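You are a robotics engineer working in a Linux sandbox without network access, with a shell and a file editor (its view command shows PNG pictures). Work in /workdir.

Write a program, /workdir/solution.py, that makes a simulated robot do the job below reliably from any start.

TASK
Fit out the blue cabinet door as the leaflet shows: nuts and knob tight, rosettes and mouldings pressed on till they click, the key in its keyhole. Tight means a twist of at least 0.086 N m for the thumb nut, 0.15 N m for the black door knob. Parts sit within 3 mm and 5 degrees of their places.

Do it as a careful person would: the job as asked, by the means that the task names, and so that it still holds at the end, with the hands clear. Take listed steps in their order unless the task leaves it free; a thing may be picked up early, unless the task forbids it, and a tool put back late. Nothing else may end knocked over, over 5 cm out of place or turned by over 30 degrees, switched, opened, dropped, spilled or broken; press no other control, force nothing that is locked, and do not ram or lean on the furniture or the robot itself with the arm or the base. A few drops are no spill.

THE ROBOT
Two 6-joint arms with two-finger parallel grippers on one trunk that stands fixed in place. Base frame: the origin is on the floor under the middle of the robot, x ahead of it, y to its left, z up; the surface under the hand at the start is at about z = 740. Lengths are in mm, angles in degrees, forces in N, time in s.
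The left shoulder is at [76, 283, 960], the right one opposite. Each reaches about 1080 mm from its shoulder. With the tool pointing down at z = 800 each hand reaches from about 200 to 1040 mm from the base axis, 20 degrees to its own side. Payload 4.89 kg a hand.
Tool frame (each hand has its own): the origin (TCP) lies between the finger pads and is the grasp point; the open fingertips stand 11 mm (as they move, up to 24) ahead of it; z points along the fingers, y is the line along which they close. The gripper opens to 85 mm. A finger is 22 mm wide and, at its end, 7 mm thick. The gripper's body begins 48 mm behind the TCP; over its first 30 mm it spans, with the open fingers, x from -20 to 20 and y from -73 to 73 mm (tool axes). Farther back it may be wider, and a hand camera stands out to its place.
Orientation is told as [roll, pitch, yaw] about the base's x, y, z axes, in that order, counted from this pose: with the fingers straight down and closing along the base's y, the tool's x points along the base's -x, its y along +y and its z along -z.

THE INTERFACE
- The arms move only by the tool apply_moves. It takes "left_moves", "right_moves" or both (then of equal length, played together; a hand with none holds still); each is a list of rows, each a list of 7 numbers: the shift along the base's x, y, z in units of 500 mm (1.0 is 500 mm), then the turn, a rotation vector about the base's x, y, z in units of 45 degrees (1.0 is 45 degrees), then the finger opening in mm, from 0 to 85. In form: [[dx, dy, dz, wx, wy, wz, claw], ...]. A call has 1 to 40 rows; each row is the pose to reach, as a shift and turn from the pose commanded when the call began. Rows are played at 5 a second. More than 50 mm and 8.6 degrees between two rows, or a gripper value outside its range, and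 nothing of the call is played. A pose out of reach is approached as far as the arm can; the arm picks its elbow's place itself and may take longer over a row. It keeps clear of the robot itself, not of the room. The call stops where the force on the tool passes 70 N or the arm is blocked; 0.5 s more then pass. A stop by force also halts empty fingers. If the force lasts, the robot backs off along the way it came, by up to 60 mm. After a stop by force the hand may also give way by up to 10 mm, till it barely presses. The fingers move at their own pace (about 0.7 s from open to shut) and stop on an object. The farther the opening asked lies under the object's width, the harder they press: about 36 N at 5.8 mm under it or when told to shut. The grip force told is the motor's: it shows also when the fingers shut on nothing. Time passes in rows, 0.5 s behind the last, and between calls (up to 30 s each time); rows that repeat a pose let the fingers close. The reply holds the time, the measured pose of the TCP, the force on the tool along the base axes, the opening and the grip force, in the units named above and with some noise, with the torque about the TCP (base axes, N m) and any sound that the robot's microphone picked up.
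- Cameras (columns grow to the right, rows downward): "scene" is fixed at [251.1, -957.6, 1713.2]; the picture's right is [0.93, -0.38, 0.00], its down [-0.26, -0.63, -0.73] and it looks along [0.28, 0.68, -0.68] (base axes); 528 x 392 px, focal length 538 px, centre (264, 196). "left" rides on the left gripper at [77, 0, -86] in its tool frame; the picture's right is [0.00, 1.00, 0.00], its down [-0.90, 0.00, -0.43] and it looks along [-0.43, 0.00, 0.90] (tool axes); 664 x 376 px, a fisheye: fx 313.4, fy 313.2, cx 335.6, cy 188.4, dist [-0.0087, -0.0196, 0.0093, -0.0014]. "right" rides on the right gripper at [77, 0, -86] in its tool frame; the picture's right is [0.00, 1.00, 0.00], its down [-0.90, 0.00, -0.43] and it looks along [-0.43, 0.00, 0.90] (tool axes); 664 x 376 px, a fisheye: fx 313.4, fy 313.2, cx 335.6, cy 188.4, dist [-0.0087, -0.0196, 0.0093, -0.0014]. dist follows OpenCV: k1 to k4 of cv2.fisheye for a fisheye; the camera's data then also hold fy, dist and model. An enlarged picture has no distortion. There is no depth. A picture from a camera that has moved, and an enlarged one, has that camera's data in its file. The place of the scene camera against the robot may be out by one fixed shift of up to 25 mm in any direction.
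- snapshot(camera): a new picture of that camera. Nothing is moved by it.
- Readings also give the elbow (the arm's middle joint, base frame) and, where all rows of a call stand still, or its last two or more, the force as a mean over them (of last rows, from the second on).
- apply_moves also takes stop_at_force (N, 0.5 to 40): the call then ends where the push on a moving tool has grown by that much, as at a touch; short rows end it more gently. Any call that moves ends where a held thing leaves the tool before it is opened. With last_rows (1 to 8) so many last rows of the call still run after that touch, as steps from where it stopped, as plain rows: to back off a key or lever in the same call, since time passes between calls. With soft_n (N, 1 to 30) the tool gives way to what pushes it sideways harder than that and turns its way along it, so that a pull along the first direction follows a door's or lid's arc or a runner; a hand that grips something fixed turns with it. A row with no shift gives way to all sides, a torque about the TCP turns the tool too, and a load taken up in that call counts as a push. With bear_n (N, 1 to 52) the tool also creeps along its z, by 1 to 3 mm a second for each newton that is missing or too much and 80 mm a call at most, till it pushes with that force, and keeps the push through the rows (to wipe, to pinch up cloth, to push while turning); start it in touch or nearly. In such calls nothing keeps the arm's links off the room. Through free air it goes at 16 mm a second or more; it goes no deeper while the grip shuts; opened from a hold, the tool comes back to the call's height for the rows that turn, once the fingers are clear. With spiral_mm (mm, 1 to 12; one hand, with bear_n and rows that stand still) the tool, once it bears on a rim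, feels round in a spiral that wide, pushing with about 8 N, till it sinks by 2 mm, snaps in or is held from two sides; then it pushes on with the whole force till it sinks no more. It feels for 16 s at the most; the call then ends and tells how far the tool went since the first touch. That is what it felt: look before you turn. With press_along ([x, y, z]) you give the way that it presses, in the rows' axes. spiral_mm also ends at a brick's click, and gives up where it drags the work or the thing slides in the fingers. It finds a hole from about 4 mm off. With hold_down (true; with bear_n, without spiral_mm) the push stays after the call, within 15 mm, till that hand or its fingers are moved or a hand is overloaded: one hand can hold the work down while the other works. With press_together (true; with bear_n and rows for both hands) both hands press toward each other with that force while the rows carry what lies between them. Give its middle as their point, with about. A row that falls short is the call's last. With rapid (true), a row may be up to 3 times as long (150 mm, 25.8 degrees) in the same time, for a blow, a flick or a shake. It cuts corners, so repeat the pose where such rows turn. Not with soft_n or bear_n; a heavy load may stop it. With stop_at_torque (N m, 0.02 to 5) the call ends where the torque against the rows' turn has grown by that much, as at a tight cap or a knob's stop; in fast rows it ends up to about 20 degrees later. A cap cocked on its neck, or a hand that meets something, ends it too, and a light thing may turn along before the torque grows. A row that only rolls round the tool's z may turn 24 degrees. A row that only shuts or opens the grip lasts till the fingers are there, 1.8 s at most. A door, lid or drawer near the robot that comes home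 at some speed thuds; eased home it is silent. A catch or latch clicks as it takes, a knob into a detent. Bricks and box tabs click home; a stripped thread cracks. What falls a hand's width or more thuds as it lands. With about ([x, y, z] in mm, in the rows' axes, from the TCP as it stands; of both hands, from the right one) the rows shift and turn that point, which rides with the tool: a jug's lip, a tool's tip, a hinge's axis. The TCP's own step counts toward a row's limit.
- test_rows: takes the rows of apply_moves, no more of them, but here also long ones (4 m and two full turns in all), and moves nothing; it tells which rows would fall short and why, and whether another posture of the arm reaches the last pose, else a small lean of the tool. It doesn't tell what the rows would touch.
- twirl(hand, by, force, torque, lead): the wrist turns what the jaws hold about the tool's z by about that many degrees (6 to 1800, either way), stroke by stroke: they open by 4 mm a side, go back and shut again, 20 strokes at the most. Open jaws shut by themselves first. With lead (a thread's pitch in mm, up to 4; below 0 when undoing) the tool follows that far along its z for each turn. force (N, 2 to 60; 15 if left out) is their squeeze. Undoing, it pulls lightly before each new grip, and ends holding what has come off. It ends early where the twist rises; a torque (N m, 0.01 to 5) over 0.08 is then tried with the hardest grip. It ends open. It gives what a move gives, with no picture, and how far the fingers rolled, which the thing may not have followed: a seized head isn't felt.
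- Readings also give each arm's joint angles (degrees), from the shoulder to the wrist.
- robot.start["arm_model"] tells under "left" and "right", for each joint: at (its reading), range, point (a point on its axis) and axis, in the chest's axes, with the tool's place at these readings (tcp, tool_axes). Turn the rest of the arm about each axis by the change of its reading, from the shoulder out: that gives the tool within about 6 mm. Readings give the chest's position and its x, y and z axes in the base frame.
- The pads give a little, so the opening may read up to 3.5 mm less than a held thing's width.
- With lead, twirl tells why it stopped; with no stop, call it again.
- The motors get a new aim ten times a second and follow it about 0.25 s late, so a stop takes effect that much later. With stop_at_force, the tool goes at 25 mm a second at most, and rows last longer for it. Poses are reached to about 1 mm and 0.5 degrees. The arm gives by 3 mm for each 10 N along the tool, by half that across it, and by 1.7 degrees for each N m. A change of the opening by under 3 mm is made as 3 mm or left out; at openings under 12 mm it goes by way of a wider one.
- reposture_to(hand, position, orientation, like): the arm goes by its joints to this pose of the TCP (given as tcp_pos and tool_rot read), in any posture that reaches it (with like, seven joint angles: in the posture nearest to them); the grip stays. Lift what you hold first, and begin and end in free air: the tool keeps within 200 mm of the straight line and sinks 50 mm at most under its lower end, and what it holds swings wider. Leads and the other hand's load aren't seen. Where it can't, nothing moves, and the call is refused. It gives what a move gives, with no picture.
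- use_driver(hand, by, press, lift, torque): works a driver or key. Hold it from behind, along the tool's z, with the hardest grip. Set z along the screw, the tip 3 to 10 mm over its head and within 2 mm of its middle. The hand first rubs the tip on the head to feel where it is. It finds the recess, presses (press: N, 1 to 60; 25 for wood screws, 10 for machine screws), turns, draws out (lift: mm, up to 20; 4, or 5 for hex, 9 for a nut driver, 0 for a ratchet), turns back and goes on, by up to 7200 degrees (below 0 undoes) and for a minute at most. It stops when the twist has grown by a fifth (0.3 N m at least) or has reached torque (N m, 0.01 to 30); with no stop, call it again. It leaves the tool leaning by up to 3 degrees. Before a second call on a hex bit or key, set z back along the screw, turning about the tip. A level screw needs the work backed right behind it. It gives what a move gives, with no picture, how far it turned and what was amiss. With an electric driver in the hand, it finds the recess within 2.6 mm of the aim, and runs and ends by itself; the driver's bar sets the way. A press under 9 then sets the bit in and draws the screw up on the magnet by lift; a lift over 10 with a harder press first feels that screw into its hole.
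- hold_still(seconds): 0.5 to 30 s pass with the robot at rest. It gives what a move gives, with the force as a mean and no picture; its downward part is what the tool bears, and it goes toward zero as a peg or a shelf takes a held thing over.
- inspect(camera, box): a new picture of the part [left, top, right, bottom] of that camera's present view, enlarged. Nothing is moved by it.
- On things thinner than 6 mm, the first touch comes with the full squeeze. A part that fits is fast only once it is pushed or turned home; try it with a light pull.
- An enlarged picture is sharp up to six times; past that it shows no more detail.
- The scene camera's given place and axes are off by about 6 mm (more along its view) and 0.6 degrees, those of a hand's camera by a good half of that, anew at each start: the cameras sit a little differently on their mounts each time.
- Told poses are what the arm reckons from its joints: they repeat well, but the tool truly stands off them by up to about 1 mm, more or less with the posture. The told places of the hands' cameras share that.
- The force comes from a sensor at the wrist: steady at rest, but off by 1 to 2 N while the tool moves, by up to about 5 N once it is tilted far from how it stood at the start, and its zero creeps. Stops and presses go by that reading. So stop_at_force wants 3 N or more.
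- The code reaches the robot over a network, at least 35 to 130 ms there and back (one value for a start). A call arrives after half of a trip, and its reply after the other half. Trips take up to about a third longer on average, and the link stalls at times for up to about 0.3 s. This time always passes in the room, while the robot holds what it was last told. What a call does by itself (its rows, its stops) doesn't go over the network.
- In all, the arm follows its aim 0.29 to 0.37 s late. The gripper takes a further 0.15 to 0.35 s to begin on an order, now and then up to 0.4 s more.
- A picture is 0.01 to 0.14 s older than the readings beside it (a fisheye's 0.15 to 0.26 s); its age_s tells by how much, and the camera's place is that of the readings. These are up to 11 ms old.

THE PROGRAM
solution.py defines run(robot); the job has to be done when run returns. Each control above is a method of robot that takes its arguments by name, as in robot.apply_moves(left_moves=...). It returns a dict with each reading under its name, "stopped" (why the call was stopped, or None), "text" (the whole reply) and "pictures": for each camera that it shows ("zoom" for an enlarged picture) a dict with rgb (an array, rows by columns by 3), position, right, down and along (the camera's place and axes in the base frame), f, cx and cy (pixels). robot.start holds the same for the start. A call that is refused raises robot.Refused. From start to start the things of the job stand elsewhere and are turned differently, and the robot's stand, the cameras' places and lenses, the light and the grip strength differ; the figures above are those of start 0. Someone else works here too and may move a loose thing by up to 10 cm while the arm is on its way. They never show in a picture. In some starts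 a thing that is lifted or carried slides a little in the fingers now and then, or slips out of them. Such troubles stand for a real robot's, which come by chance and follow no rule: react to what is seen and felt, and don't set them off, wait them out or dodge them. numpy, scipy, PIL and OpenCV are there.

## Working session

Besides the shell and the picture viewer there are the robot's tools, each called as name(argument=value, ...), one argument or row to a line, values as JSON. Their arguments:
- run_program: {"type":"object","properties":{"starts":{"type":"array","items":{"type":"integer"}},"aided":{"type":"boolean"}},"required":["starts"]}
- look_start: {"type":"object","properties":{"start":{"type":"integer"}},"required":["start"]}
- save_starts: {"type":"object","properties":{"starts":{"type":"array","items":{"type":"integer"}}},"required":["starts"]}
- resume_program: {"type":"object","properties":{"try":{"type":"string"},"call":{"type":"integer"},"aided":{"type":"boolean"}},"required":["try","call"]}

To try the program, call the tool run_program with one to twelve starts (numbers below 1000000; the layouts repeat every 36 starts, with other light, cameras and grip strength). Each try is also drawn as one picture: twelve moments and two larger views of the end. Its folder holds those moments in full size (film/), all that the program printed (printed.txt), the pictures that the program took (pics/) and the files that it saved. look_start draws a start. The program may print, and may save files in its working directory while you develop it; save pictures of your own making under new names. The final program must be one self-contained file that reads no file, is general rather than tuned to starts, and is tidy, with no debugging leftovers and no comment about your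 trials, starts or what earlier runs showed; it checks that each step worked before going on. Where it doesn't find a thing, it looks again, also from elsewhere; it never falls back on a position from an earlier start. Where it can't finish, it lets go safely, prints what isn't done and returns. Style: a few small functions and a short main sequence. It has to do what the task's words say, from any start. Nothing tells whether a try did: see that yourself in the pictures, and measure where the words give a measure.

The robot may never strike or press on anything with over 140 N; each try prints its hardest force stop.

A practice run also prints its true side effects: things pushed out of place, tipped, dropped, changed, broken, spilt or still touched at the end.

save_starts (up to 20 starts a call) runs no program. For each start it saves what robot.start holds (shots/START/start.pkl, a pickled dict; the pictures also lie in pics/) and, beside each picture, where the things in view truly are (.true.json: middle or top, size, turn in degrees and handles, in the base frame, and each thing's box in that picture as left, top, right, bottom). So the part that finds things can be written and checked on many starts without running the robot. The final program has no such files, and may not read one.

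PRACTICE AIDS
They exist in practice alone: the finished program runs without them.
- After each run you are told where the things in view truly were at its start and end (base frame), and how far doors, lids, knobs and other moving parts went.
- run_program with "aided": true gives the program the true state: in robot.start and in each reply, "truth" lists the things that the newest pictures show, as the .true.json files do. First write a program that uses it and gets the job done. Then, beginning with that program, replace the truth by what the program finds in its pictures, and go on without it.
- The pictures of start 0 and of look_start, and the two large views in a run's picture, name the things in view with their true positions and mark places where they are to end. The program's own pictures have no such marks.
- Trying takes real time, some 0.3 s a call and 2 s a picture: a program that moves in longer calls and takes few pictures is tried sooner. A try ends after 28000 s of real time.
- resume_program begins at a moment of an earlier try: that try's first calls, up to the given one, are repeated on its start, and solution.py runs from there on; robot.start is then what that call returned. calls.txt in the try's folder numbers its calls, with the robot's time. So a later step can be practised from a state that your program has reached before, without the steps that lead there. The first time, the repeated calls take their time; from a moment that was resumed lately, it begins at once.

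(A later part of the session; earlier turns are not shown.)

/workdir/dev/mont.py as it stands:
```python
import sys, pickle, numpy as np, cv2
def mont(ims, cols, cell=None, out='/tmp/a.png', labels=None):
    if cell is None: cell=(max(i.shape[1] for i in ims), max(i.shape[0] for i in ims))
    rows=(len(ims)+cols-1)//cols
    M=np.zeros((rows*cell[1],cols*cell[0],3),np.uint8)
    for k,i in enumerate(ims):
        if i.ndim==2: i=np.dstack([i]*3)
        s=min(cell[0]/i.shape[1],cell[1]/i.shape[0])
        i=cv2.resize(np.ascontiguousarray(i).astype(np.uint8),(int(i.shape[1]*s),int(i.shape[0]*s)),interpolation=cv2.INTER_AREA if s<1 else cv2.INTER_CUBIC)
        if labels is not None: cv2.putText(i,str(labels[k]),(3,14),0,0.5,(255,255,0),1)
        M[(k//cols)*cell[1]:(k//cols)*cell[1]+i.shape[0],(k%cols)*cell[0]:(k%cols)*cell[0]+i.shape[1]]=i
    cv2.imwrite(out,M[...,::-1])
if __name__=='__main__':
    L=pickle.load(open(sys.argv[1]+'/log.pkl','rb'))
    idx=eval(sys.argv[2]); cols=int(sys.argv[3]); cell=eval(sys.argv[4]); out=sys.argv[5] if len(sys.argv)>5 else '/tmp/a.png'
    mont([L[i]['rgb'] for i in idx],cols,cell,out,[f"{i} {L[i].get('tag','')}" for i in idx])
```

```bash
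cd /workdir && cat src/d_parts.py
```

```text
# ---------------------------------------------------------------- parts

# step: weights of log red, green and blue that make the step from the table to the material about 1 or more.
# edge: weights of the colours that drop most sharply at its edge.
# least, most: the range of its red-to-green and green-to-blue log ratios, counted from the table's.
Material = namedtuple('Material', 'step edge least most')
BRASS = Material((3, 0, -3), (1, 0, -1), (0.08, 0.38), (0.5, 2))
WOOD = Material((6, 0, -6), (1, 0, -1), (0.13, 0.13), (0.33, 0.4))
CREAM = Material((2, 3, 2), (1, 1, 1), (-0.1, -0.12), (0.17, 0.3))
RED = Material((4, -4, 0), (1, -1, 0), (0.25, -0.3), (1, 0.1))
BLACK = Material((5.5, -12.5, 5.5), (-1, -1, -1), (-0.15, -0.2), (0.25, 0.25))


def lathe(*profile):
    return cloud([disc(radius, z, z) for radius, z in profile], 1.0)


def silhouette(bodies, eye):
    """Strokes round the convex bodies that these sets of points span, as seen together from the eye."""
    along = unit(bodies[0].mean(0) - eye)
    across = unit(np.cross(along, [0.8, 0.6, 0.01]))

    def flat(points):
        local = (points - eye) @ np.c_[across, np.cross(across, along), along]
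        return np.float32(local[:, :2] / local[:, 2:])

    hulls = [body[cv2.convexHull(flat(body), returnPoints=False).ravel()] for body in bodies]
    edges = []
    for hull in hulls:
        edge = strokes(resample(hull, 1.5))
        for other in (flat(other) for other in hulls if other is not hull):
            edge = edge[[cv2.pointPolygonTest(other, point.tolist(), True) < -0.003 for point in flat(edge[:, 0])]]
        edges.append(edge)
    return np.vstack(edges)


class Kind:
    """What one sort of part is like, in a frame at the middle of its underside.

    solid: prisms that cover it. mark: the outline that it is sought by, between two heights. 
    period: the turn after which it looks the same, 0 if round. rims and bodies: its sharp edges and its rounded
    convex pieces. width: what the fingers close on. pinch: how high their tips go. holds: where they may take it.
    """

    def __init__(self, name, solid, mark, material, period, rims, bodies, width, pinch, holds=(np.eye(4),), flat=None):
        self.name, self.solid, self.mark, self.material, self.period = name, solid, mark, material, period
        self.rims, self.bodies, self.width, self.pinch, self.holds = rims, bodies, width, pinch, holds
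        self.flat, self.opening = flat, max(width + 6, 14)

    def outline(self, eye):
        return np.vstack([strokes(loop) for loop in self.rims] + ([silhouette(self.bodies, eye)] if self.bodies else []))

    def grips(self, leans=(0,), shifts=(0,)):
        """Hand frames, in the part's frame, in which the fingers close on it. A leaning hand pinches by a corner."""
        yaws = range(0, 360, 180 if self.period and self is not PANEL else 15)
        low = self.pinch if self.period else 1.2
        hands = [frame(0, 0, low + 3 * np.sin(np.radians(abs(lean))) if lean else self.pinch, 0, lean)
                 @ frame(shift - 8 * np.sign(lean), 0, fingertip(self.width))
                 for lean in leans for shift in (shifts if lean == 0 else (0,))]
        return np.array([hold @ frame(yaw=yaw) @ hand for hold in self.holds for yaw in yaws for hand in hands])


def moulding(name, half):
    ends = [(s * half, s * y, z) for s in (1, -1) for y, z in
            ((-9, 9), (-7, 9), (-5, 12.2), (0, 13), (5, 12.2), (7, 9), (9, 9))]
    return Kind(name, [block(-half, half, -9, 9, 0, 13)], block(-half, half, -9, 9, 10, 10), CREAM, 180,
                [resample(np.array(ends, float), 1.5)], [], 18, 2,
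                [frame(x) for x in (0, 18, -18, 36, -36, 54, -54, 72, -72) if abs(x) < half - 10], 13)


KNUCKLE = [apply(frame(0, 18, 6, pitch=90), lathe(*profile))
           for profile in (((5.8, -26), (5.8, 26)), ((1.5, -33), (3.5, -30), (3.5, 30), (1.5, 33)))]

HINGE = Kind('hinge', [block(-36, 36, -24, 12, 0, 3), block(-33, 33, 12, 24, 0, 12)], block(-35, 35, -24, 23, 3, 6),
             BRASS, 360, [rim(disc(2.7, 0, 0, x, -6), 1.5)[::-1] for x in (22, -22)],
             [np.array(list(itertools.product((-35.8, 35.8), (-23.1, 12.6), (0, 3.0))))] + KNUCKLE, 12, 4,
             [frame(x, 18) for x in (0, 12, -12)], 3)
NUT = Kind('thumb nut', [disc(9, 0, 15), disc(6, 0, 20)], disc(9, 3, 12), BRASS, 0, [],
           [lathe((8.3, 6), (9, 12), (5.5, 17), (2, 20))], 18, 10)
PLATE = Kind('backplate', [disc(17, 0, 9)], disc(17, 2, 7), BRASS, 0, [],
             [lathe((17, 0), (17, 6.5), (14, 8))], 34, 1.5)
KNOB = Kind('knob', [disc(16, 0, 32)], disc(15, 22, 27), BLACK, 0, [],
            [lathe((15, 23), (15, 27), (8, 31.5))], 32, 17)
PANEL = Kind('panel', [block(-97.5, 97.5, -59.5, 59.5, 0, 4), disc(16, 0, 18)], block(-97.5, 97.5, -59.5, 59.5, 4, 4),
             RED, 180, [rim(block(-97.5, 97.5, -59.5, 59.5, 0, 0), 4)], [], 32, 6)
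ROSETTE = Kind('rosette', [disc(13, 0, 16)], disc(13, 14, 14), CREAM, 0, [], [lathe((13, 0), (13, 14))], 26, 3)
SHORT, LONG = moulding('short moulding', 50), moulding('long moulding', 88)
KEY_TIP = frame(-4, 0, 8, pitch=5)  # the key stands in its holder, leaning toward its bit
HOLDER = block(-28, 28, -22, 22, 0, 22)
KEY = Kind('key', [HOLDER, block(-12, 12, -4, 4, 0, 66)], HOLDER._replace(bottom=22), WOOD, 360,
           [], [np.array(list(itertools.product((-28, 28), (-22, 22), (0, 22.0))))], 4, 39, [KEY_TIP])
KINDS = [HINGE, NUT, PLATE, KNOB, PANEL, ROSETTE, SHORT, LONG, KEY]

# The leaflet's steps. entry: how far above its seat a part meets its stud, dowel or hole. rest: how far above it
# the part stops before it is screwed or pressed home.
Seat = namedtuple('Seat', 'kind place entry rest')
SEATS = [Seat(HINGE, frame(103, y, 0, -90), 13, 0) for y in (85, -85)] \
    + [Seat(NUT, frame(*stud, 3), 10, 3.5) for stud in STUDS] \
    + [Seat(PLATE, frame(*KNOB_STUD), 18, 0), Seat(KNOB, frame(*KNOB_STUD, 9), 9, 6.6)] \
    + [Seat(PANEL, frame(0, 0, -5, 90), 13, 0)] \
    + [Seat(ROSETTE, frame(*corner), 8, 1) for corner in CORNERS] \
    + [Seat(SHORT, frame(0, y), 8, 1) for y in (102, -102)] \
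    + [Seat(LONG, frame(x, 0, 0, 90), 8, 1) for x in (64, -64)] \
    + [Seat(KEY, frame(*KEYHOLE, -16, -90) @ inverse(KEY_TIP), 17, 0)]
THREADS = {NUT: (0.8, 0.12), KNOB: (1.0, 0.2)}  # pitch, and the twist (N m) to tighten with
PUSHES = {ROSETTE: 25, SHORT: 35, LONG: 35}  # N


class Part:
    def __init__(self, kind, place, quality=0.0):
        self.kind, self.place, self.quality = kind, place, quality

    @property
    def at(self):
        return self.place[:3, 3]

    def matches(self, other):
        """Whether the other is this part again. If so, its frame is turned the way round that this one's is."""
        period = 180 if self.kind is KEY else self.kind.period
        turn = poses_of(inverse(self.place) @ other.place)[5]
        rest = wrap(turn, period) if period else 0
        if other.kind is not self.kind or length(other.at - self.at) > 5 or abs(rest) > 8:
            return False
        other.place = other.place @ frame(yaw=rest - turn)
        return True

    def overlaps(self, other):
        return any(distance(a.kind.mark, apply(inverse(a.place) @ b.place, probes(b.kind.mark, 4)[0])
                            * [1, 1, 0] + [0, 0, a.kind.mark.top]).min() <= 0 for a, b in ((self, other), (other, self)))


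def probes(mark, margin=3.0):
    """Pairs of points just inside and just outside an outline, as many on each side."""
    if mark.corner:
        turn = np.linspace(0, 2 * np.pi, 24, endpoint=False)
        normals = np.c_[np.cos(turn), np.sin(turn)]
        points = normals * mark.corner
    else:
        normals = np.repeat([(1, 0), (0, 1), (-1, 0), (0, -1)], 8, 0)
        half = np.array([mark.half_x, mark.half_y])
        points = normals * half + np.abs(normals[:, ::-1]) * (half - 4) * np.tile(np.linspace(-1, 1, 8), 4)[:, None]
    return [np.c_[points + side * margin * normals + [mark.x, mark.y], np.zeros(len(points))] for side in (-1, 1)]


def candidates(view, kind, hues, area, door, scale=2.0):
    """Where on the table an outline of this kind has its material inside and a step to something else all round."""
    mark, material = kind.mark, kind.material
    layers = [view.pixels(grid(door, area, TABLE - DOOR_TOP + z, scale)) for z in {mark.bottom, mark.top}]
    seen = np.all([view.sees(layer) for layer in layers], 0)
    matching = cv2.inRange(hues, material.least, material.most)
    fits = np.all([view.sample(matching, layer) > 127 for layer in layers], 0)
    if not (seen & fits).any():
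        return
    level = np.min([view.sample(view.logs @ np.float32(material.step), layer) for layer in layers], 0)
    size, pad = int(2 * mark.half_y / scale) + 5, int(125 / scale)
    smooth = cv2.blur(np.where(seen, level, np.median(level[seen])), (size // 2, size // 2))
    cells = np.argwhere(seen & (cv2.morphologyEx(smooth, cv2.MORPH_TOPHAT, np.ones((size, size))) > 0.4)
                        & (cv2.blur(np.float32(fits), (size // 2, size // 2)) > 0.3))
    inside, outside = (np.pad(np.where(seen, layer, np.nan), pad, constant_values=np.nan)
                       for layer in (level - 9 * ~fits, level))
    stride, turns, scores = [inside.shape[1], 1], np.arange(0, 180 if kind.period else 1, 200 / mark.half_x), []
    for yaw in turns:
        inner, outer = (((cells + pad) @ stride)[:, None] + np.int64(np.rint(apply(frame(yaw=yaw), points)[:, :2] / scale))
                        @ stride for points in probes(mark))
        step = inside.ravel()[inner] - outside.ravel()[outer]
        scores.append(np.nansum(np.clip(2.5 * step - 1.25, -1, 1) + 0.02 * np.clip(step, 0, 4), 1) / step.shape[1])
    score, turn = np.max(scores, 0), turns[np.argmax(scores, 0)]
    for _ in range(8):
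        if not len(score) or score.max() < 0.35:
            return
        best = score.argmax()
        x, y = cells[best] * scale + [area.x - area.half_x, area.y - area.half_y]
        yield Part(kind, door @ frame(x, y, TABLE - DOOR_TOP, turn[best]), score[best])
        score[length(cells - cells[best]) * scale < (7 if kind is KNOB else 1.5 * mark.half_y + 5)] = 0


def measure(view, kind, place, reach=4.0):
    """Slides and turns a part from this frame onto the picture's edges. Its quality tells how well they fit."""
    fine = max(0.8, 2 * length(place[:3, 3] - view.eye) / view.focal)

    def placing(values, view):
        return place @ frame(values[0], values[1], 0, values[2] if kind.period else 0), view.camera

    values, share = fit_edges([view], kind.outline, placing, np.zeros(3), np.geomspace(max(reach, fine), fine, 4),
                              kind.material.edge)
    return Part(kind, placing(values, view)[0], share)


def certainty(view, part):
    """Under 1 for a knob without the glint that tells it from a shadow, or a moulding whose length is in doubt."""
    if part.kind is KNOB:
        points = apply(part.place, np.vstack([rim(disc(radius, 0, 0), 25) for radius in (4, 8, 12)]))
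        brightness = view.sample(view.logs, view.pixels(points)[None]).mean(2)
        return 1 if brightness.max() - np.median(brightness) > 0.5 else 0.7
    if part.kind not in (SHORT, LONG):
        return 1
    along = np.arange(-84, 85, 4)
    middle, *sides = view.pixels(apply(part.place, [[(x, y, 10) for x in along] for y in (0, 14, -14)]))[:, None]
    level = view.logs @ np.float32(CREAM.step)
    strip = (view.sample(level, middle) - np.min([view.sample(level, side) for side in sides], 0) > 0.8)[0]
    seen, beyond = view.sees(middle)[0], np.abs(np.abs(along) - 58) < 4
    if part.kind is LONG:
        return 1 if (strip & seen).sum() * 4 > 108 else 0.5
    return 0.5 if (strip & seen & beyond).sum() > 1 else 1 if seen[beyond].all() else 0.8


def bit_ahead(view, key):
    """Whether the key's bit points along its frame's x: the holder shows a slot on the bit's side only."""
    near = np.sign(apply(inverse(key.place), [view.eye])[0, 0])
    points = apply(key.place, [(near * x, 0, HOLDER.top) for x in (5, 6, 7, 16, 20)])
    wood = view.sample(view.logs @ np.float32(WOOD.step), view.pixels(points)[None])[0]
    return (wood[:3].mean() < 0.6 * wood[3:].mean()) == (near > 0)


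def detect(view, area, door):
    """The parts that stand upright on the table within an area of the door's frame."""
    hues = view.logs[..., :2] - view.logs[..., 1:]
    table = view.pixels(grid(door, WORK_AREA, TABLE - DOOR_TOP, 6))
    if not view.sees(table).any():
        return []
    hues -= np.median(view.sample(hues, table)[view.sees(table)], 0)
    found = []
    for rough in [part for kind in KINDS for part in candidates(view, kind, hues, area, door)]:
        ways = [measure(view, rough.kind, rough.place @ frame(yaw=yaw))
                for yaw in ((0, 180) if rough.kind is HINGE else (0,))]
        part = max(ways, key=lambda way: way.quality)
        part.quality = (part.quality + rough.quality) / 2 * certainty(view, part)
        found.append(part)
    return best_apart(found)


def best_apart(parts):
    """The best of the parts that don't overlap; a large one goes before the small ones that its pieces resemble."""
    kept = []
    for part in sorted(parts, key=lambda part: -part.quality - 0.15 * np.log(part.kind.mark.half_x * part.kind.mark.half_y)):
        if not any(part.overlaps(other) for other in kept):
            kept.append(part)
    return kept
```

```bash
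cd /workdir && cat src/e_bench.py
```

```text
# ---------------------------------------------------------------- what is where, and how to get there

CARRY = TABLE + 88  # a carried part's underside clears everything on the table and the door at this height
LEANS = (0, -15, -28, -40, 15, 28, 40)
LOOKOUTS = [(-190, -60), (10, -60), (220, -60), (220, -320), (10, -320), (-190, -320),
            (-190, 170), (10, 170), (220, 170), (220, 410), (10, 410), (-190, 410)]

# grip: the hand's frame in the part's. goal: the part's frame where it is to be put.
Plan = namedtuple('Plan', 'ease part arm grip goal')


def hover(hand, part_place):
    """The pose above a hand frame at which the part that it holds there is at the carrying height."""
    poses = poses_of(hand)
    poses[..., 2] += CARRY - part_place[..., 2, 3]
    return poses


def body(kind):
    """Points that cover a carried part."""
    return cloud([block(-12, 12, -3, 3, 8, 66)] if kind is KEY else kind.solid, 12)


def easiest(plans):
    return max((plan for plan in plans if plan and np.isfinite(plan.ease)), key=lambda plan: plan.ease, default=None)


class Bench:
    def __init__(self, robot):
        self.arms = [Arm(robot, 'right'), Arm(robot, 'left')]
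        self.door = rough_door([View(picture) for picture in robot.start['pictures'].values()])
        self.leaflet = None
        self.seen, self.fitted = [], []

    def wanted(self, kind):
        return sum(seat.kind is kind for seat in SEATS) - sum(part.kind is kind for part in self.fitted)

    def loose(self, kinds=KINDS):
        """The parts that still lie about: of each kind the likeliest of those seen."""
        likeliest = sorted(self.seen, key=lambda part: -part.quality)
        return [part for kind in kinds for part in [part for part in likeliest if part.kind is kind][:self.wanted(kind)]]

    def furniture(self):
        if self.leaflet is None:
            return [(self.door, ROOM + DOOR + [block(200, 420, -330, 330, -32, 100),
                                              block(250, 420, -330, 330, -32, 240)])]
        return [(self.door, ROOM + DOOR)] + [(self.leaflet @ place, prisms) for place, prisms in LEAFLET]

    def obstacles(self, arm, without=(), more=()):
        resting = [(frames(other.rest), [disc(100, -30, 330)]) for other in self.arms if other is not arm]
        parts = [(part.place, part.kind.solid) for part in [*self.loose(), *self.fitted, *more] if part not in without]
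        return self.furniture() + [(np.eye(4), [TRUNK])] + resting + parts

    def note(self, view):
        """Brings the list of loose parts up to date with a picture."""
        for prism in DOOR[:6] + ROOM[3:]:
            view.hide(apply(self.door, cloud([prism], 10)))
        for place, prisms in LEAFLET:
            view.hide(apply(self.leaflet @ place, cloud(prisms, 10)))
        for part in self.fitted:
            view.hide(apply(part.place, body(part.kind)))
        fresh = detect(view, WORK_AREA, self.door)
        for part in self.seen:
            twin = next((other for other in fresh if part.matches(other)), None)
            if twin:
                fresh.remove(twin)
                part.place = twin.place if twin.quality > part.quality else part.place
                part.quality = max(part.quality, twin.quality)
            elif view.sees(view.pixels(apply(part.place, rim(part.kind.mark, part.kind.mark.top)))[None]).mean() > 0.9:
                part.quality -= (150 / length(part.at - view.eye)) ** 2
        self.seen = best_apart([part for part in self.seen + fresh if part.quality > 0.42])

    def route(self, arm, target, opening, load):
        """Poses by way of which the arm gets to the target without touching anything."""
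        start, target, obstacles = arm.pose, arm.unwound(target), self.obstacles(arm)
        allowed = np.minimum(arm.gaps([start, target], opening, obstacles, load).min(0) - 2, 3)
        hubs = apply(self.door, [(x, y, z) for x in (-220, -100, 20) for y in (-250, 0, 250) for z in (150, 270)])
        ways = [[]] + [[np.r_[hub, start[3:]], np.r_[hub, target[3:]]] for hub in hubs]
        ways += [[raised(start, up), *way, raised(target, up)] for way in ways for up in (50, 130)]
        ways = [arm.unwound([start, *way, target]) for way in ways]
        for way in sorted(ways, key=lambda way: (length(np.diff(way[:, :3], axis=0))).sum()):
            if all((arm.gaps(line(a, b, 25), opening, obstacles, load) > allowed).all() for a, b in zip(way, way[1:])):
                return way[1:]
        raise Trouble(f'the {arm.side} arm has no free way')

    def go(self, arm, target, claw=None, load=None):
        """Takes one arm to a pose in free air, after the other has gone to rest."""
        for other in self.arms:
            if other is not arm and length(other.pose[:3] - other.rest[:3]) > 20:
                for pose in self.route(other, other.rest, other.width, None):
                    other.reach(pose)
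        for pose in self.route(arm, target, max(arm.width, claw or 0), load):
            arm.reach(pose, claw)

    def look_at(self, point, height=310, yaw=0):
        """A picture of a point of the table, from above it or as near to that as either hand gets."""
        offsets = np.array([(x, y, 0) for x in range(-300, 101, 20) for y in range(-160, 161, 40)], float)
        ideal = frames(np.r_[point[:2], TABLE + height, 0, 0, yaw]) @ frame(-20)
        poses = poses_of(ideal) + np.c_[offsets, 0 * offsets][np.argsort(length(offsets), kind='stable')]
        arms = self.arms if apply(inverse(self.door), [point])[0, 1] < 40 else self.arms[::-1]
        for batch, arm in itertools.product(np.array_split(poses, 9), arms):
            free = arm.gaps(batch, 85, self.obstacles(arm)).min(1) > 3
            if free.any():
                self.go(arm, batch[free.argmax()], 85)
                return arm.picture()
        raise Trouble('no place to look from')

    def ease(self, arm, hands, places, opening, obstacles):
        """How well the hand comes straight down to each frame, for a part at the places: -inf if it can't."""
        low, high = poses_of(hands), hover(hands, places)
        score, ok = np.full(len(hands), -np.inf), arm.links(hands)[2] > 0
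        if ok.any():
            gaps = np.min([arm.gaps(low[ok] + share * (high - low)[ok], opening, obstacles) for share in (0, 0.3, 1)], 0)
            tight = (np.maximum(8 - gaps[:, 1:], 0) ** 2).sum(1) + 0.3 * np.maximum(40 - gaps[:, -1], 0)
            score[ok] = np.where(gaps.min(1) > 0.4, -tight - 0.1 * np.abs(low[ok, 5]) - np.abs(low[ok, 4]), -np.inf)
        return score

    def takes(self, part, grips, without=(), more=()):
        """The plans, as yet without a goal, by which either hand can take a part: the easiest first."""
        plans = []
        for arm in self.arms:
            obstacles = self.obstacles(arm, [part, *without], more)
            scores = self.ease(arm, part.place @ grips, part.place, part.kind.opening, obstacles)
            scores -= 0.5 * np.abs(grips[:, 0, 3])
            plans += [Plan(score, part, arm, grip, None) for score, grip in zip(scores, grips) if np.isfinite(score)]
        return sorted(plans, key=lambda plan: -plan.ease)

    def direct(self, part, seat, without=(), more=()):
        """The easiest plan that takes a part straight to its seat, or None."""
        kind, plans = part.kind, []
        takes = self.takes(part, kind.grips((0,) if kind in THREADS or kind in PUSHES else LEANS[:3] + LEANS[4:6]), without, more)
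        for arm in self.arms:
            own = [take for take in takes if take.arm is arm][:24 if kind.period else 1]
            goals = [arm.door @ seat.place @ frame(yaw=yaw) for yaw in range(0, 360, kind.period or 15)]
            ways = [take._replace(goal=goal) for take in own for goal in goals]
            if ways:
                hands = np.array([way.goal @ way.grip for way in ways])
                scores = self.ease(arm, hands, goals[0], kind.opening, self.obstacles(arm, [part, *without]))
                plans += [way._replace(ease=way.ease + score) for way, score in zip(ways, scores)]
        return easiest(plans)

    def shut_in(self):
        """The loose parts that the fittings before them will cover or hem in."""
        for part in self.loose():
            earlier = [Part(seat.kind, self.door @ seat.place)
                       for seat in itertools.takewhile(lambda seat: seat.kind is not part.kind, SEATS)]
            x, y, _ = np.abs(apply(inverse(self.door), [part.at])[0])
            if x < 51 and y < 89:
                if any(other.kind is PANEL for other in earlier):
                    yield part
            elif x < 220 and y < 220 and part.kind is not KEY:
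                gone = [other for other in self.loose() if KINDS.index(other.kind) < KINDS.index(part.kind)]
                if not self.takes(part, part.kind.grips(), gone, earlier):
                    yield part

    def room(self, part, places):
        """How far the part would be from all else in each of these frames on the table."""
        others = [(other.place, other.kind.solid) for other in self.loose() if other is not part]
        points = apply(places, np.vstack([rim(prism, 2, 10) for prism in part.kind.solid])).astype(np.float32)
        return np.min([distance(prism, apply(inverse(place), points)).min(1)
                       for place, prisms in self.furniture() + others for prism in prisms if prism is not ROOM[0]], 0)

    def aside(self, part, seat):
        """A plan that carries a part to a free spot of the table from where it can go straight to the seat, or None."""
        takes = self.takes(part, part.kind.grips(LEANS, (0, 5, -5)))
        spots = sorted(itertools.product(range(-300, 101, 25), range(-350, 351, 25)),
                       key=lambda spot: np.hypot(spot[0] + 190, 0.6 * spot[1]))
        places = self.door @ frames([(x, y, TABLE - DOOR_TOP, 0, 0, yaw) for x, y in spots for yaw in range(0, 360, 45)])
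        places = places[(self.room(part, places) > 25) & (length(places[:, :3, 3] - part.at) > 20)][:160]
        for take in takes[:6] if len(places) else []:
            obstacles = self.obstacles(take.arm, [part])
            scores = self.ease(take.arm, places @ take.grip, places, part.kind.opening, obstacles)
            for index in np.argsort(0.1 * np.arange(len(scores)) - scores)[:min(12, np.isfinite(scores).sum())]:
                if seat is None or self.direct(Part(part.kind, places[index]), seat, [part]):
                    return take._replace(goal=places[index])
        return None

    def drag(self, part, seat=None):
        """A plan that slides a flat part, under the shut fingers, to where they can get round it, or None."""
        if part.kind.flat is None:
            return None
        presses = np.array([frame(0, 0, part.kind.flat, yaw, lean) @ frame(-11 * np.sign(lean), 0, fingertip(0))
                            for yaw in range(0, 360, 15) for lean in (0, -20, -35, -45, 20, 35, 45)])
        for far, angle in itertools.product((10, 25, 45, 70, 100, 140), np.radians(range(0, 360, 30))):
            way = frames([(step * np.cos(angle), step * np.sin(angle), 0, 0, 0, 0)
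                          for step in np.linspace(0, far, 8)]) @ part.place
            room = self.room(part, way)
            if room.min() < min(room[0] - 0.5, 4):
                continue
            ends = self.takes(Part(part.kind, way[-1]), part.kind.grips(LEANS), [part])
            if not ends or ends[0].ease < -130:
                continue
            plans = []
            for arm in self.arms:
                scores = np.min([self.ease(arm, place @ presses, place, 0, self.obstacles(arm, [part]))
                                 for place in way[[0, 3, -1]]], 0)
                plans.append(Plan(scores.max(), part, arm, presses[scores.argmax()], way[-1]))
            if easiest(plans):
                return easiest(plans)
        return None
```

```bash
cd /workdir && cat src/f_job.py; cat dev/fast.py dev/log.py
```

```text
# ---------------------------------------------------------------- looking

def door_views(bench, arm):
    """Pictures of the door from different places and turns of one hand."""
    heading, views = np.degrees(arm.heading(bench.door[:3, 3])), []
    spots = [(-140, 0, 228, 0), (-30, 110 * arm.sign, 228, 0), (-30, -110 * arm.sign, 228, 0)]
    for x, y, z, yaw in spots + [(0, 0, 158, heading + turn) for turn in (-115, 0, 115)]:
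        bench.go(arm, np.r_[bench.door[:3, 3] + (x, y, z), 0, 0, yaw], 85)
        views.append(arm.picture())
    return views


def survey(bench):
    """Finds the door, each camera's error, the leaflet and the loose parts."""
    for arm in bench.arms:
        arm.reach(arm.rest)
    for arm in bench.arms:
        views = door_views(bench, arm)
        arm.door, arm.camera_error, share = calibrate(views, rough_door(views[:3]))
        if share < 0.4:
            raise Trouble('the door was not found')
        bench.door = arm.door
    views = [bench.look_at(apply(bench.door, [[x, y, 0]])[0]) for x, y in LOOKOUTS]
    for view in views:
        view.hide(apply(bench.door, cloud(DOOR[:6], 10)))
    bench.leaflet = find_leaflet([view for view, (x, _) in zip(views, LOOKOUTS) if x > 200], bench.door)
    for view in views:
        bench.note(view)


def search(bench, kind, near):
    """Looks over the table, outward from a point and ever more closely, till a part of this kind shows."""
    spots = sorted(apply(bench.door, [(x, y, 0) for x, y in LOOKOUTS]), key=lambda spot: length(spot - near))
    for height, yaw in ((300, 0), (240, 60), (240, -60)):
        for spot in [near, *spots]:
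            bench.note(bench.look_at(spot, height, yaw))
            if bench.loose([kind]):
                return
    raise Lost(f'no {kind.name} was found')


def aim(bench, plan, opening):
    """Brings the hand over a part and measures it. Returns whether it still lies as planned."""
    part, before = plan.part, plan.part.place
    bench.go(plan.arm, hover(before @ plan.grip, before), opening)
    view = plan.arm.picture()
    bench.note(view)
    if part not in bench.loose():
        return False
    close = measure(view, part.kind, part.place)
    if close.quality > 0.35:
        part.place = close.place
    if part.kind is KEY and not bit_ahead(view, part):
        part.place = part.place @ frame(yaw=180)
    return length(part.at - before[:3, 3]) < 4 and abs(poses_of(inverse(before) @ part.place)[5]) < 5


# ---------------------------------------------------------------- handling

def descend(arm, pose, opening=None):
    """Comes down on a pose in stages, which evens out the joints' friction, and stops at anything in the way."""
    arm.reach(raised(pose, 50), opening)
    arm.reach(raised(pose, 16), stop_at_force=8)
    arm.reach(pose, step=3, stop_at_force=6)


def lower(arm, pose, free):
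    """Lowers the hand, through the last free mm gently, till it touches. Returns how far over the pose it is then."""
    arm.reach(raised(pose, free + 12), stop_at_force=8)
    arm.reach(raised(pose, free + 3), step=3, stop_at_force=8)
    arm.move(raised(pose, -3), step=1.2, stop_at_force=3)
    return arm.pose[2] - pose[2]


def holds(arm, kind):
    return abs(arm.width - kind.width) < 2.5


def take(bench, plan):
    """Grips and lifts a part. Returns the hand's frame in the part's."""
    part, arm = plan.part, plan.arm
    descend(arm, poses_of(part.place @ plan.grip))
    arm.stay(0)
    if not holds(arm, part.kind):
        part.quality -= 0.3
        raise Trouble(f'the fingers missed the {part.kind.name}')
    miss = apply(inverse(part.place @ plan.grip), [arm.pose[:3]])[0]
    bench.seen.remove(part)
    arm.reach(hover(frames(arm.pose), part.place), step=25)
    return plan.grip @ frame(miss[0], 0, miss[2])


def bring(bench, plan, height):
    """Takes a part and carries it to a height over its goal. Returns the hand's frame in the part's."""
    kind, arm = plan.part.kind, plan.arm
    grip = take(bench, plan)
    bench.go(arm, hover(plan.goal @ grip, plan.goal), load=apply(inverse(grip), body(kind)))
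    arm.reach(raised(poses_of(plan.goal @ grip), height))
    if not holds(arm, kind):
        raise Trouble(f'the {kind.name} slipped out')
    return grip


def let_go(arm, opening):
    """Opens the fingers and lifts them to the carrying height."""
    arm.stay(opening)
    arm.move(raised(arm.pose, 20), step=10)
    arm.move(raised(arm.pose, max(CARRY + 30 - arm.pose[2], 10)))


def set_aside(bench, plan):
    grip = bring(bench, plan, 30)
    plan.arm.picture()
    lower(plan.arm, poses_of(plan.goal @ grip), 2)
    let_go(plan.arm, plan.part.kind.opening)
    plan.part.place = plan.goal
    bench.seen.append(plan.part)


def drag(bench, plan):
    arm, part = plan.arm, plan.part
    arm.reach(raised(poses_of(part.place @ plan.grip), 45))
    if lower(arm, poses_of(part.place @ plan.grip), 2) > 3:
        raise Trouble(f'something is in the way of the {part.kind.name}')
    shift = plan.goal[:3, 3] - part.at
    way = [arm.aim] * 3 + list(line(arm.aim, arm.aim + np.r_[shift, 0, 0, 0], 6))
    arm.play(way, bear_n=5, press_along=[0, 0, -1])
    let_go(arm, 0)
    part.place = plan.goal


def make_reachable(bench, parts, seat):
    """Moves one of these parts, or else a part that hems it in, a step toward where it can go to its seat."""
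    neighbours = sorted(bench.loose(), key=lambda other: length(other.at - parts[0].at))[1:4]
    for group in (parts, [other for other in neighbours if other.kind is not KEY]):
        for planner, mover in ((bench.aside, set_aside), (bench.drag, drag)):
            for part in group:
                plan = planner(part, seat if part in parts else None)
                if plan:
                    if aim(bench, plan, 0 if mover is drag else part.kind.opening):
                        mover(bench, plan)
                    return
    raise Lost(f'no {seat.kind.name} can be reached')


# ---------------------------------------------------------------- fitting

def screw_down(arm, kind):
    pitch, twist = THREADS[kind]
    for _ in range(6):
        arm.call('twirl', hand=arm.side, by=1800, force=15, torque=twist, lead=pitch)
        if 'rose to the torque' in (arm.reply['stopped'] or ''):
            return
    raise Trouble(f'the {kind.name} does not come tight')


def press_home(arm, kind):
    arm.stay(rows=5, bear_n=PUSHES[kind], spiral_mm=4)
    if 'snap' not in arm.reply['text']:
        raise Trouble(f'the {kind.name} did not click')


def line_up(bench, plan, grip):
    """The pose that seats the held part, from one picture that shows both it and the door."""
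    kind, arm = plan.part.kind, plan.arm
    view, hand = arm.picture(), frames(arm.pose)
    held = measure(view, kind, hand @ inverse(grip), 3)
    if kind is HINGE and held.quality > 0.35:
        grip = inverse(held.place) @ hand
    for part in [held, *bench.fitted]:
        view.hide(apply(part.place, body(part.kind)))
    return poses_of(door_shift(view, arm.door) @ plan.goal @ grip)


def install(bench, plan, seat):
    kind, arm = seat.kind, plan.arm
    grip = bring(bench, plan, seat.entry + 20)
    pose = line_up(bench, plan, grip)
    height = lower(arm, pose, seat.entry)
    if kind in PUSHES:
        press_home(arm, kind)
    elif height > seat.rest + 1.5:
        arm.stay(rows=5, bear_n=4 if kind is HINGE else 6, press_along=[0, 0, -1], **({} if kind is HINGE else dict(spiral_mm=4)))
    if kind in THREADS:
        screw_down(arm, kind)
    let_go(arm, kind.opening)
    bench.fitted.append(Part(kind, plan.goal))
    arm.picture()


def recover(bench, kind):
    """Frees the hands after some trouble and looks at what lies under them."""
    for arm in bench.arms:
        if length(arm.pose[:3] - arm.rest[:3]) > 20:
            let_go(arm, max(kind.opening, arm.width + 6))
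            bench.note(bench.look_at(arm.pose[:3], 220))


def fit(bench, seat):
    """One step of the leaflet, begun anew after any trouble."""
    near = bench.door[:3, 3]
    for _ in range(12):
        try:
            if not bench.loose([seat.kind]):
                search(bench, seat.kind, near)
            parts = bench.loose([seat.kind])
            plan = easiest([bench.direct(part, seat) for part in parts])
            near = (plan.part if plan else parts[0]).at
            if plan is None:
                make_reachable(bench, parts, seat)
            elif aim(bench, plan, seat.kind.opening):
                return install(bench, plan, seat)
        except Trouble as trouble:
            print(trouble)
            recover(bench, seat.kind)
    raise Lost(f'the {seat.kind.name} could not be fitted')


def clear_the_door(bench):
    """Moves the parts away that the fittings would shut in: those in the door's window or close by the hinges."""
    for _ in range(16):
        try:
            part = next(bench.shut_in(), None)
            if part is None:
                return
            make_reachable(bench, [part], next(seat for seat in SEATS if seat.kind is part.kind))
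        except Trouble as trouble:
            print(trouble)
            recover(bench, part.kind)


def run(robot):
    bench = Bench(robot)
    try:
        survey(bench)
        clear_the_door(bench)
        for seat in SEATS:
            fit(bench, seat)
    except (Lost, Trouble) as trouble:
        print('Not done:', trouble)
    for arm in bench.arms:
        bench.go(arm, arm.rest)


def screw_down(arm, kind):
    pass
_search = search
def search(bench, kind, near):
    for height, yaw in ((300, 0), (220, 60)):
        bench.note(bench.look_at(near, height, yaw))
        if bench.loose([kind]): return
    raise Lost(f'no {kind.name}')
_fit = fit
def fit(bench, seat):
    try:
        _fit(bench, seat)
    except Lost as lost:
        print('LOST', lost); bench.fitted.append(Part(seat.kind, bench.door @ seat.place))


# ---- dev only
import pickle as _pk, traceback as _tb, sys as _sys, builtins as _bi
_LOG, _CALLS, _LAST = [], [], {'t': 0, 'n': 0}
def _stack():
    f, names = _sys._getframe(2), []
    while f and f.f_code.co_name != '_run' and len(names) < 12:
        if f.f_code.co_name == 'run': break
        names.append(f.f_code.co_name); f = f.f_back
    return '/'.join(n for n in names[::-1] if n not in ('call', 'play', 'move', 'reach', '_logged', '<listcomp>') and n[0] != '_')
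def print(*a): _bi.print(f"[{_LAST['n']} {_LAST['t']:.0f}s]", *[str(x)[:130] for x in a])
class _Spy:
    def __init__(s, robot): s._r = robot; s.start = robot.start; s.Refused = robot.Refused; s.n = 0
    def __getattr__(s, name):
        def call(**k):
            r = getattr(s._r, name)(**k); s.n += 1; _LAST['reply'] = r; _LAST['n'] = s.n
            if 'time_s' in r:
                _LAST['t'] = r['time_s']
                side = k.get('hand') or ('left' if 'left_moves' in k else 'right')
                _CALLS.append(dict(n=s.n, t=r['time_s'], name=name, side=side, where=_stack(), opts={a: b for a, b in k.items() if 'moves' not in a}, stop=r['stopped'],
                    pose=np.r_[r[side + '_tcp_pos'], r[side + '_tool_rot']], w=r[side + '_grip_width'], F=r[side + '_contact_force'], M=r[side + '_moment'], step=len(_LAST['bench'].fitted) if 'bench' in _LAST else 0,
                    extra=[l for l in r['text'].split('\n') if not l.startswith(('left_', 'right_', 'chest', 'time_s', 'left joints', 'right joints', 'stopped in', 'stops so'))]))
            return r
        return call
_init = Bench.__init__
def _init2(self, robot): _init(self, robot); _LAST['bench'] = self
Bench.__init__ = _init2
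def _loc(name):
    f = _sys._getframe(2)
    while f:
        if name in f.f_locals: return f.f_locals[name]
        f = f.f_back
_picture = Arm.picture
def _logged(self, *a, **k):
    v = _picture(self, *a, **k); r = _LAST['reply']; b = _LAST.get('bench'); plan = _loc('plan'); grip = _loc('grip'); pose = _loc('pose')
    p = dict(r['pictures']['zoom']); p['rgb'] = cv2.imencode('.png', v.rgb)[1]
    _LOG.append(dict(pic=p, error=self.camera_error, pose=self.pose, width=self.width, side=self.side, door=self.door, truth=r.get('truth'), t=_LAST.get('t'), n=_LAST['n'], tag=_stack(),
        leaflet=b and b.leaflet, step=b and len(b.fitted), seen=b and [(q.kind.name, q.place, q.quality) for q in b.seen], fitted=b and [(q.kind.name, q.place) for q in b.fitted],
        plan=plan and (plan.part.kind.name, plan.part.place, plan.grip, plan.goal), grip=grip, target=pose))
    return v
Arm.picture = _logged
_run = run
def run(robot):
    try:
        _run(_Spy(robot))
    except Exception:
        _bi.print('CRASH', _tb.format_exc()[-700:])
    finally:
        _pk.dump(_LOG, open('log.pkl', 'wb')); _pk.dump(_CALLS, open('calls.pkl', 'wb'))
        print('fitted', len(_LAST['bench'].fitted))
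```

run_program(
  starts=[0],
  aided=true,
)

```text
start 0: the program ran to its end; ended at 551 s after 377 calls; force stops 0; side effects: none; picture: runs/015_start0/film.png
truly, at the start (base frame, mm): brass hinge middle [608.0, 315.0, 746.0], turned 56.0 degrees; brass hinge middle [446.0, 130.0, 746.0], turned -147.0 degrees; knob backplate middle [968.0, 230.0, 744.0], turned 52.0 degrees; stencilled panel middle [474.0, -287.0, 749.0], turned 170.0 degrees; cabinet key middle [701.0, 352.0, 777.0], turned -96.0 degrees; thumb nut middle [772.0, 191.0, 750.0], turned 151.0 degrees; thumb nut middle [756.0, 302.0, 750.0], turned -44.0 degrees; thumb nut middle [523.0, 284.0, 750.0], turned -169.0 degrees; thumb nut middle [364.0, 219.0, 750.0], turned -56.0 degrees; black door knob middle [763.0, 97.0, 756.0], turned 164.0 degrees; carved rosette middle [597.0, 5.0, 748.0], turned -68.0 degrees; carved rosette middle [651.0, 481.0, 748.0], turned -147.0 degrees; carved rosette middle [581.0, 167.0, 748.0], turned -111.0 degrees; carved rosette middle [830.0, 204.0, 748.0], turned 30.0 degrees; long moulding middle [780.0, -287.0, 746.0], turned -83.0 degrees; long moulding middle [772.0, -76.0, 746.0], turned -108.0 degrees
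truly, at the end (base frame, mm): brass hinge middle [723.0, -124.0, 778.0], turned -90.0 degrees; brass hinge middle [724.0, 45.0, 778.0], turned -90.0 degrees; knob backplate middle [524.0, -40.0, 776.0], turned 98.0 degrees; stencilled panel middle [621.0, -40.0, 776.0], turned 90.0 degrees; cabinet key middle [701.0, 352.0, 777.0], turned -96.0 degrees; thumb nut middle [717.0, 23.0, 790.0], turned 150.0 degrees; thumb nut middle [717.0, -147.0, 790.0], turned -43.0 degrees; thumb nut middle [717.0, -103.0, 790.0], turned -169.0 degrees; thumb nut middle [717.0, 67.0, 790.0], turned -56.0 degrees; black door knob middle [524.0, -40.0, 803.0], turned 149.0 degrees; carved rosette middle [597.0, 5.0, 748.0], turned -68.0 degrees; carved rosette middle [556.0, 62.0, 780.0], turned 121.0 degrees; carved rosette middle [684.0, 62.0, 780.0], turned -104.0 degrees; carved rosette middle [684.0, -142.0, 780.0], turned 90.0 degrees; long moulding middle [780.0, -287.0, 746.0], turned -83.0 degrees; long moulding middle [805.0, -43.0, 749.0], turned -82.0 degrees
[356 518s] the right arm was stopped in row 3 (right hand): the held thing left the tool; the commanded pose is now the measured one
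[369 538s] the fingers missed the long moulding
CRASH           ~~~~~~~~~^^^^^^^^^^^^^^^^^^^^^^^^^^^^^^^^^^^^
  File "solution.py", line 236, in play
    stop = self.call('apply_moves', **{self.side + '_moves': rows.tolist()}, **options)
  File "solution.py", line 226, in call
    self.reply = getattr(self.robot, control)(**arguments)
                 ~~~~~~~~~~~~~~~~~~~~~~~~~~~~^^^^^^^^^^^^^
  File "solution.py", line 1156, in call
    r = getattr(s._r, name)(**k); s.n += 1; _LAST['reply'] = r; _LAST['n'] = s.n
    return self._answer()
           ~~~~~~~~~~~~^^
Refused: 90.9 is not a number from 0 to 85

[376 550s] fitted 12
```

View /workdir/runs/015_start0/film.png

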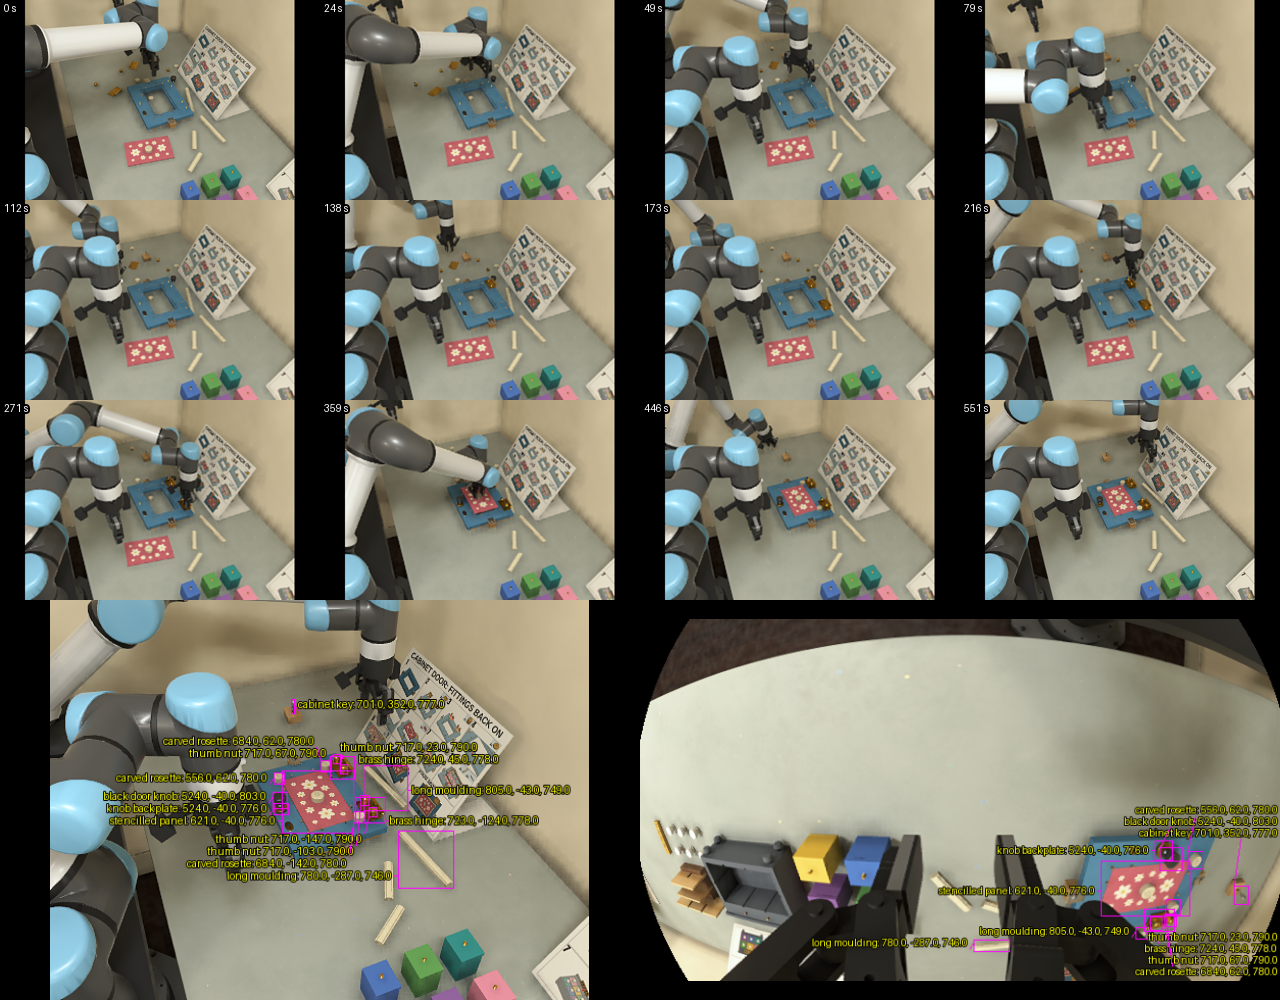

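```bash
cd /workdir && cat dev/calls.py dev/t.py dev/v.py && python dev/calls.py runs/015_start0 "n>60" | cut -c1-230 | head -330
```

```text
import pickle,sys,numpy as np
np.set_printoptions(suppress=True, precision=1, linewidth=200)
def calls(run): return pickle.load(open(f'/workdir/runs/{run}/calls.pkl','rb'))
def show(c): print(c['n'],f"{c['t']:.0f}s",c['side'][0],c['where'][-34:],' '.join(f'{x:.1f}' for x in c['pose']),'w',c['w'],'F',' '.join(f'{x:.0f}' for x in c['F']),(c['stop'] or '').replace('stopped in row','r').replace('the force on the tool changed by as much as was asked','TOUCH').split('; the commanded')[0][:110],[e[:90] for e in c['extra']] or '')
if __name__=='__main__':
    for c in calls(sys.argv[1]):
        if eval(sys.argv[2],dict(c)): show(c)
import sys, pickle, glob, time
sys.path.insert(0,'/workdir'); sys.path.insert(0,'/workdir/dev')
import numpy as np, cv2
np.set_printoptions(suppress=True, precision=2, linewidth=170)
exec(''.join(open(f).read() for f in sorted(glob.glob('/workdir/src/[a-z]_*.py'))))
from mont import mont
def load(run):
    L=pickle.load(open(f'/workdir/runs/{run}/log.pkl','rb'))
    for l in L: l['pic']['rgb']=cv2.imdecode(l['pic']['rgb'],1)
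    return L
def vw(l, error=None): return View(l['pic'], l['error'] if error is None else error, frames(l['pose']), l['width'])
def dots(im, px, c=(255,0,255)):
    for u,v in px:
        if 0<=u<im.shape[1]-1 and 0<=v<im.shape[0]-1: im[int(round(v)),int(round(u))]=c
S11=[0,1,3,4,5,6,7,8,10,13,16,19]
def load11(s):
    C=pickle.load(open('/workdir/dev/cal011.pkl','rb')); L=load(f'011_start{s}')
    for l in L: l['door'],l['error']=C[s,l['side']]
    return L
TRUTH=pickle.load(open('/workdir/dev/truth.pkl','rb'))
from t import *
K={k.name:k for k in KINDS}
def crop(v,F,k,half,size=300,extra=(),at=None):
    loops=[apply(F,k.outline(apply(inverse(F),[v.eye])[0])[:,0])] if k else [F[None,:3,3]]
    px=v.pixels(np.vstack(loops)); c=px.mean(0) if at is None else v.pixels(np.array([at]))[0]; h=half*v.focal/length(v.eye-F[:3,3]); sc=size/2/h
    M=np.array([[sc,0,size/2-c[0]*sc],[0,sc,size/2-c[1]*sc]]); im=cv2.warpAffine(v.rgb,M,(size,size),flags=cv2.INTER_CUBIC); dots(im,px*sc+M[:,2])
    for e in extra: dots(im,v.pixels(e)*sc+M[:,2],(0,255,0))
    return imTraceback (most recent call last):
  File "/workdir/dev/calls.py", line 6, in <module>
    for c in calls(sys.argv[1]):
             ~~~~~^^^^^^^^^^^^^
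  File "/workdir/dev/calls.py", line 3, in calls
    def calls(run): return pickle.load(open(f'/workdir/runs/{run}/calls.pkl','rb'))
                                       ~~~~^^^^^^^^^^^^^^^^^^^^^^^^^^^^^^^^^^^^^^^
FileNotFoundError: [Errno 2] No such file or directory: '/workdir/runs/runs/015_start0/calls.pkl'
```

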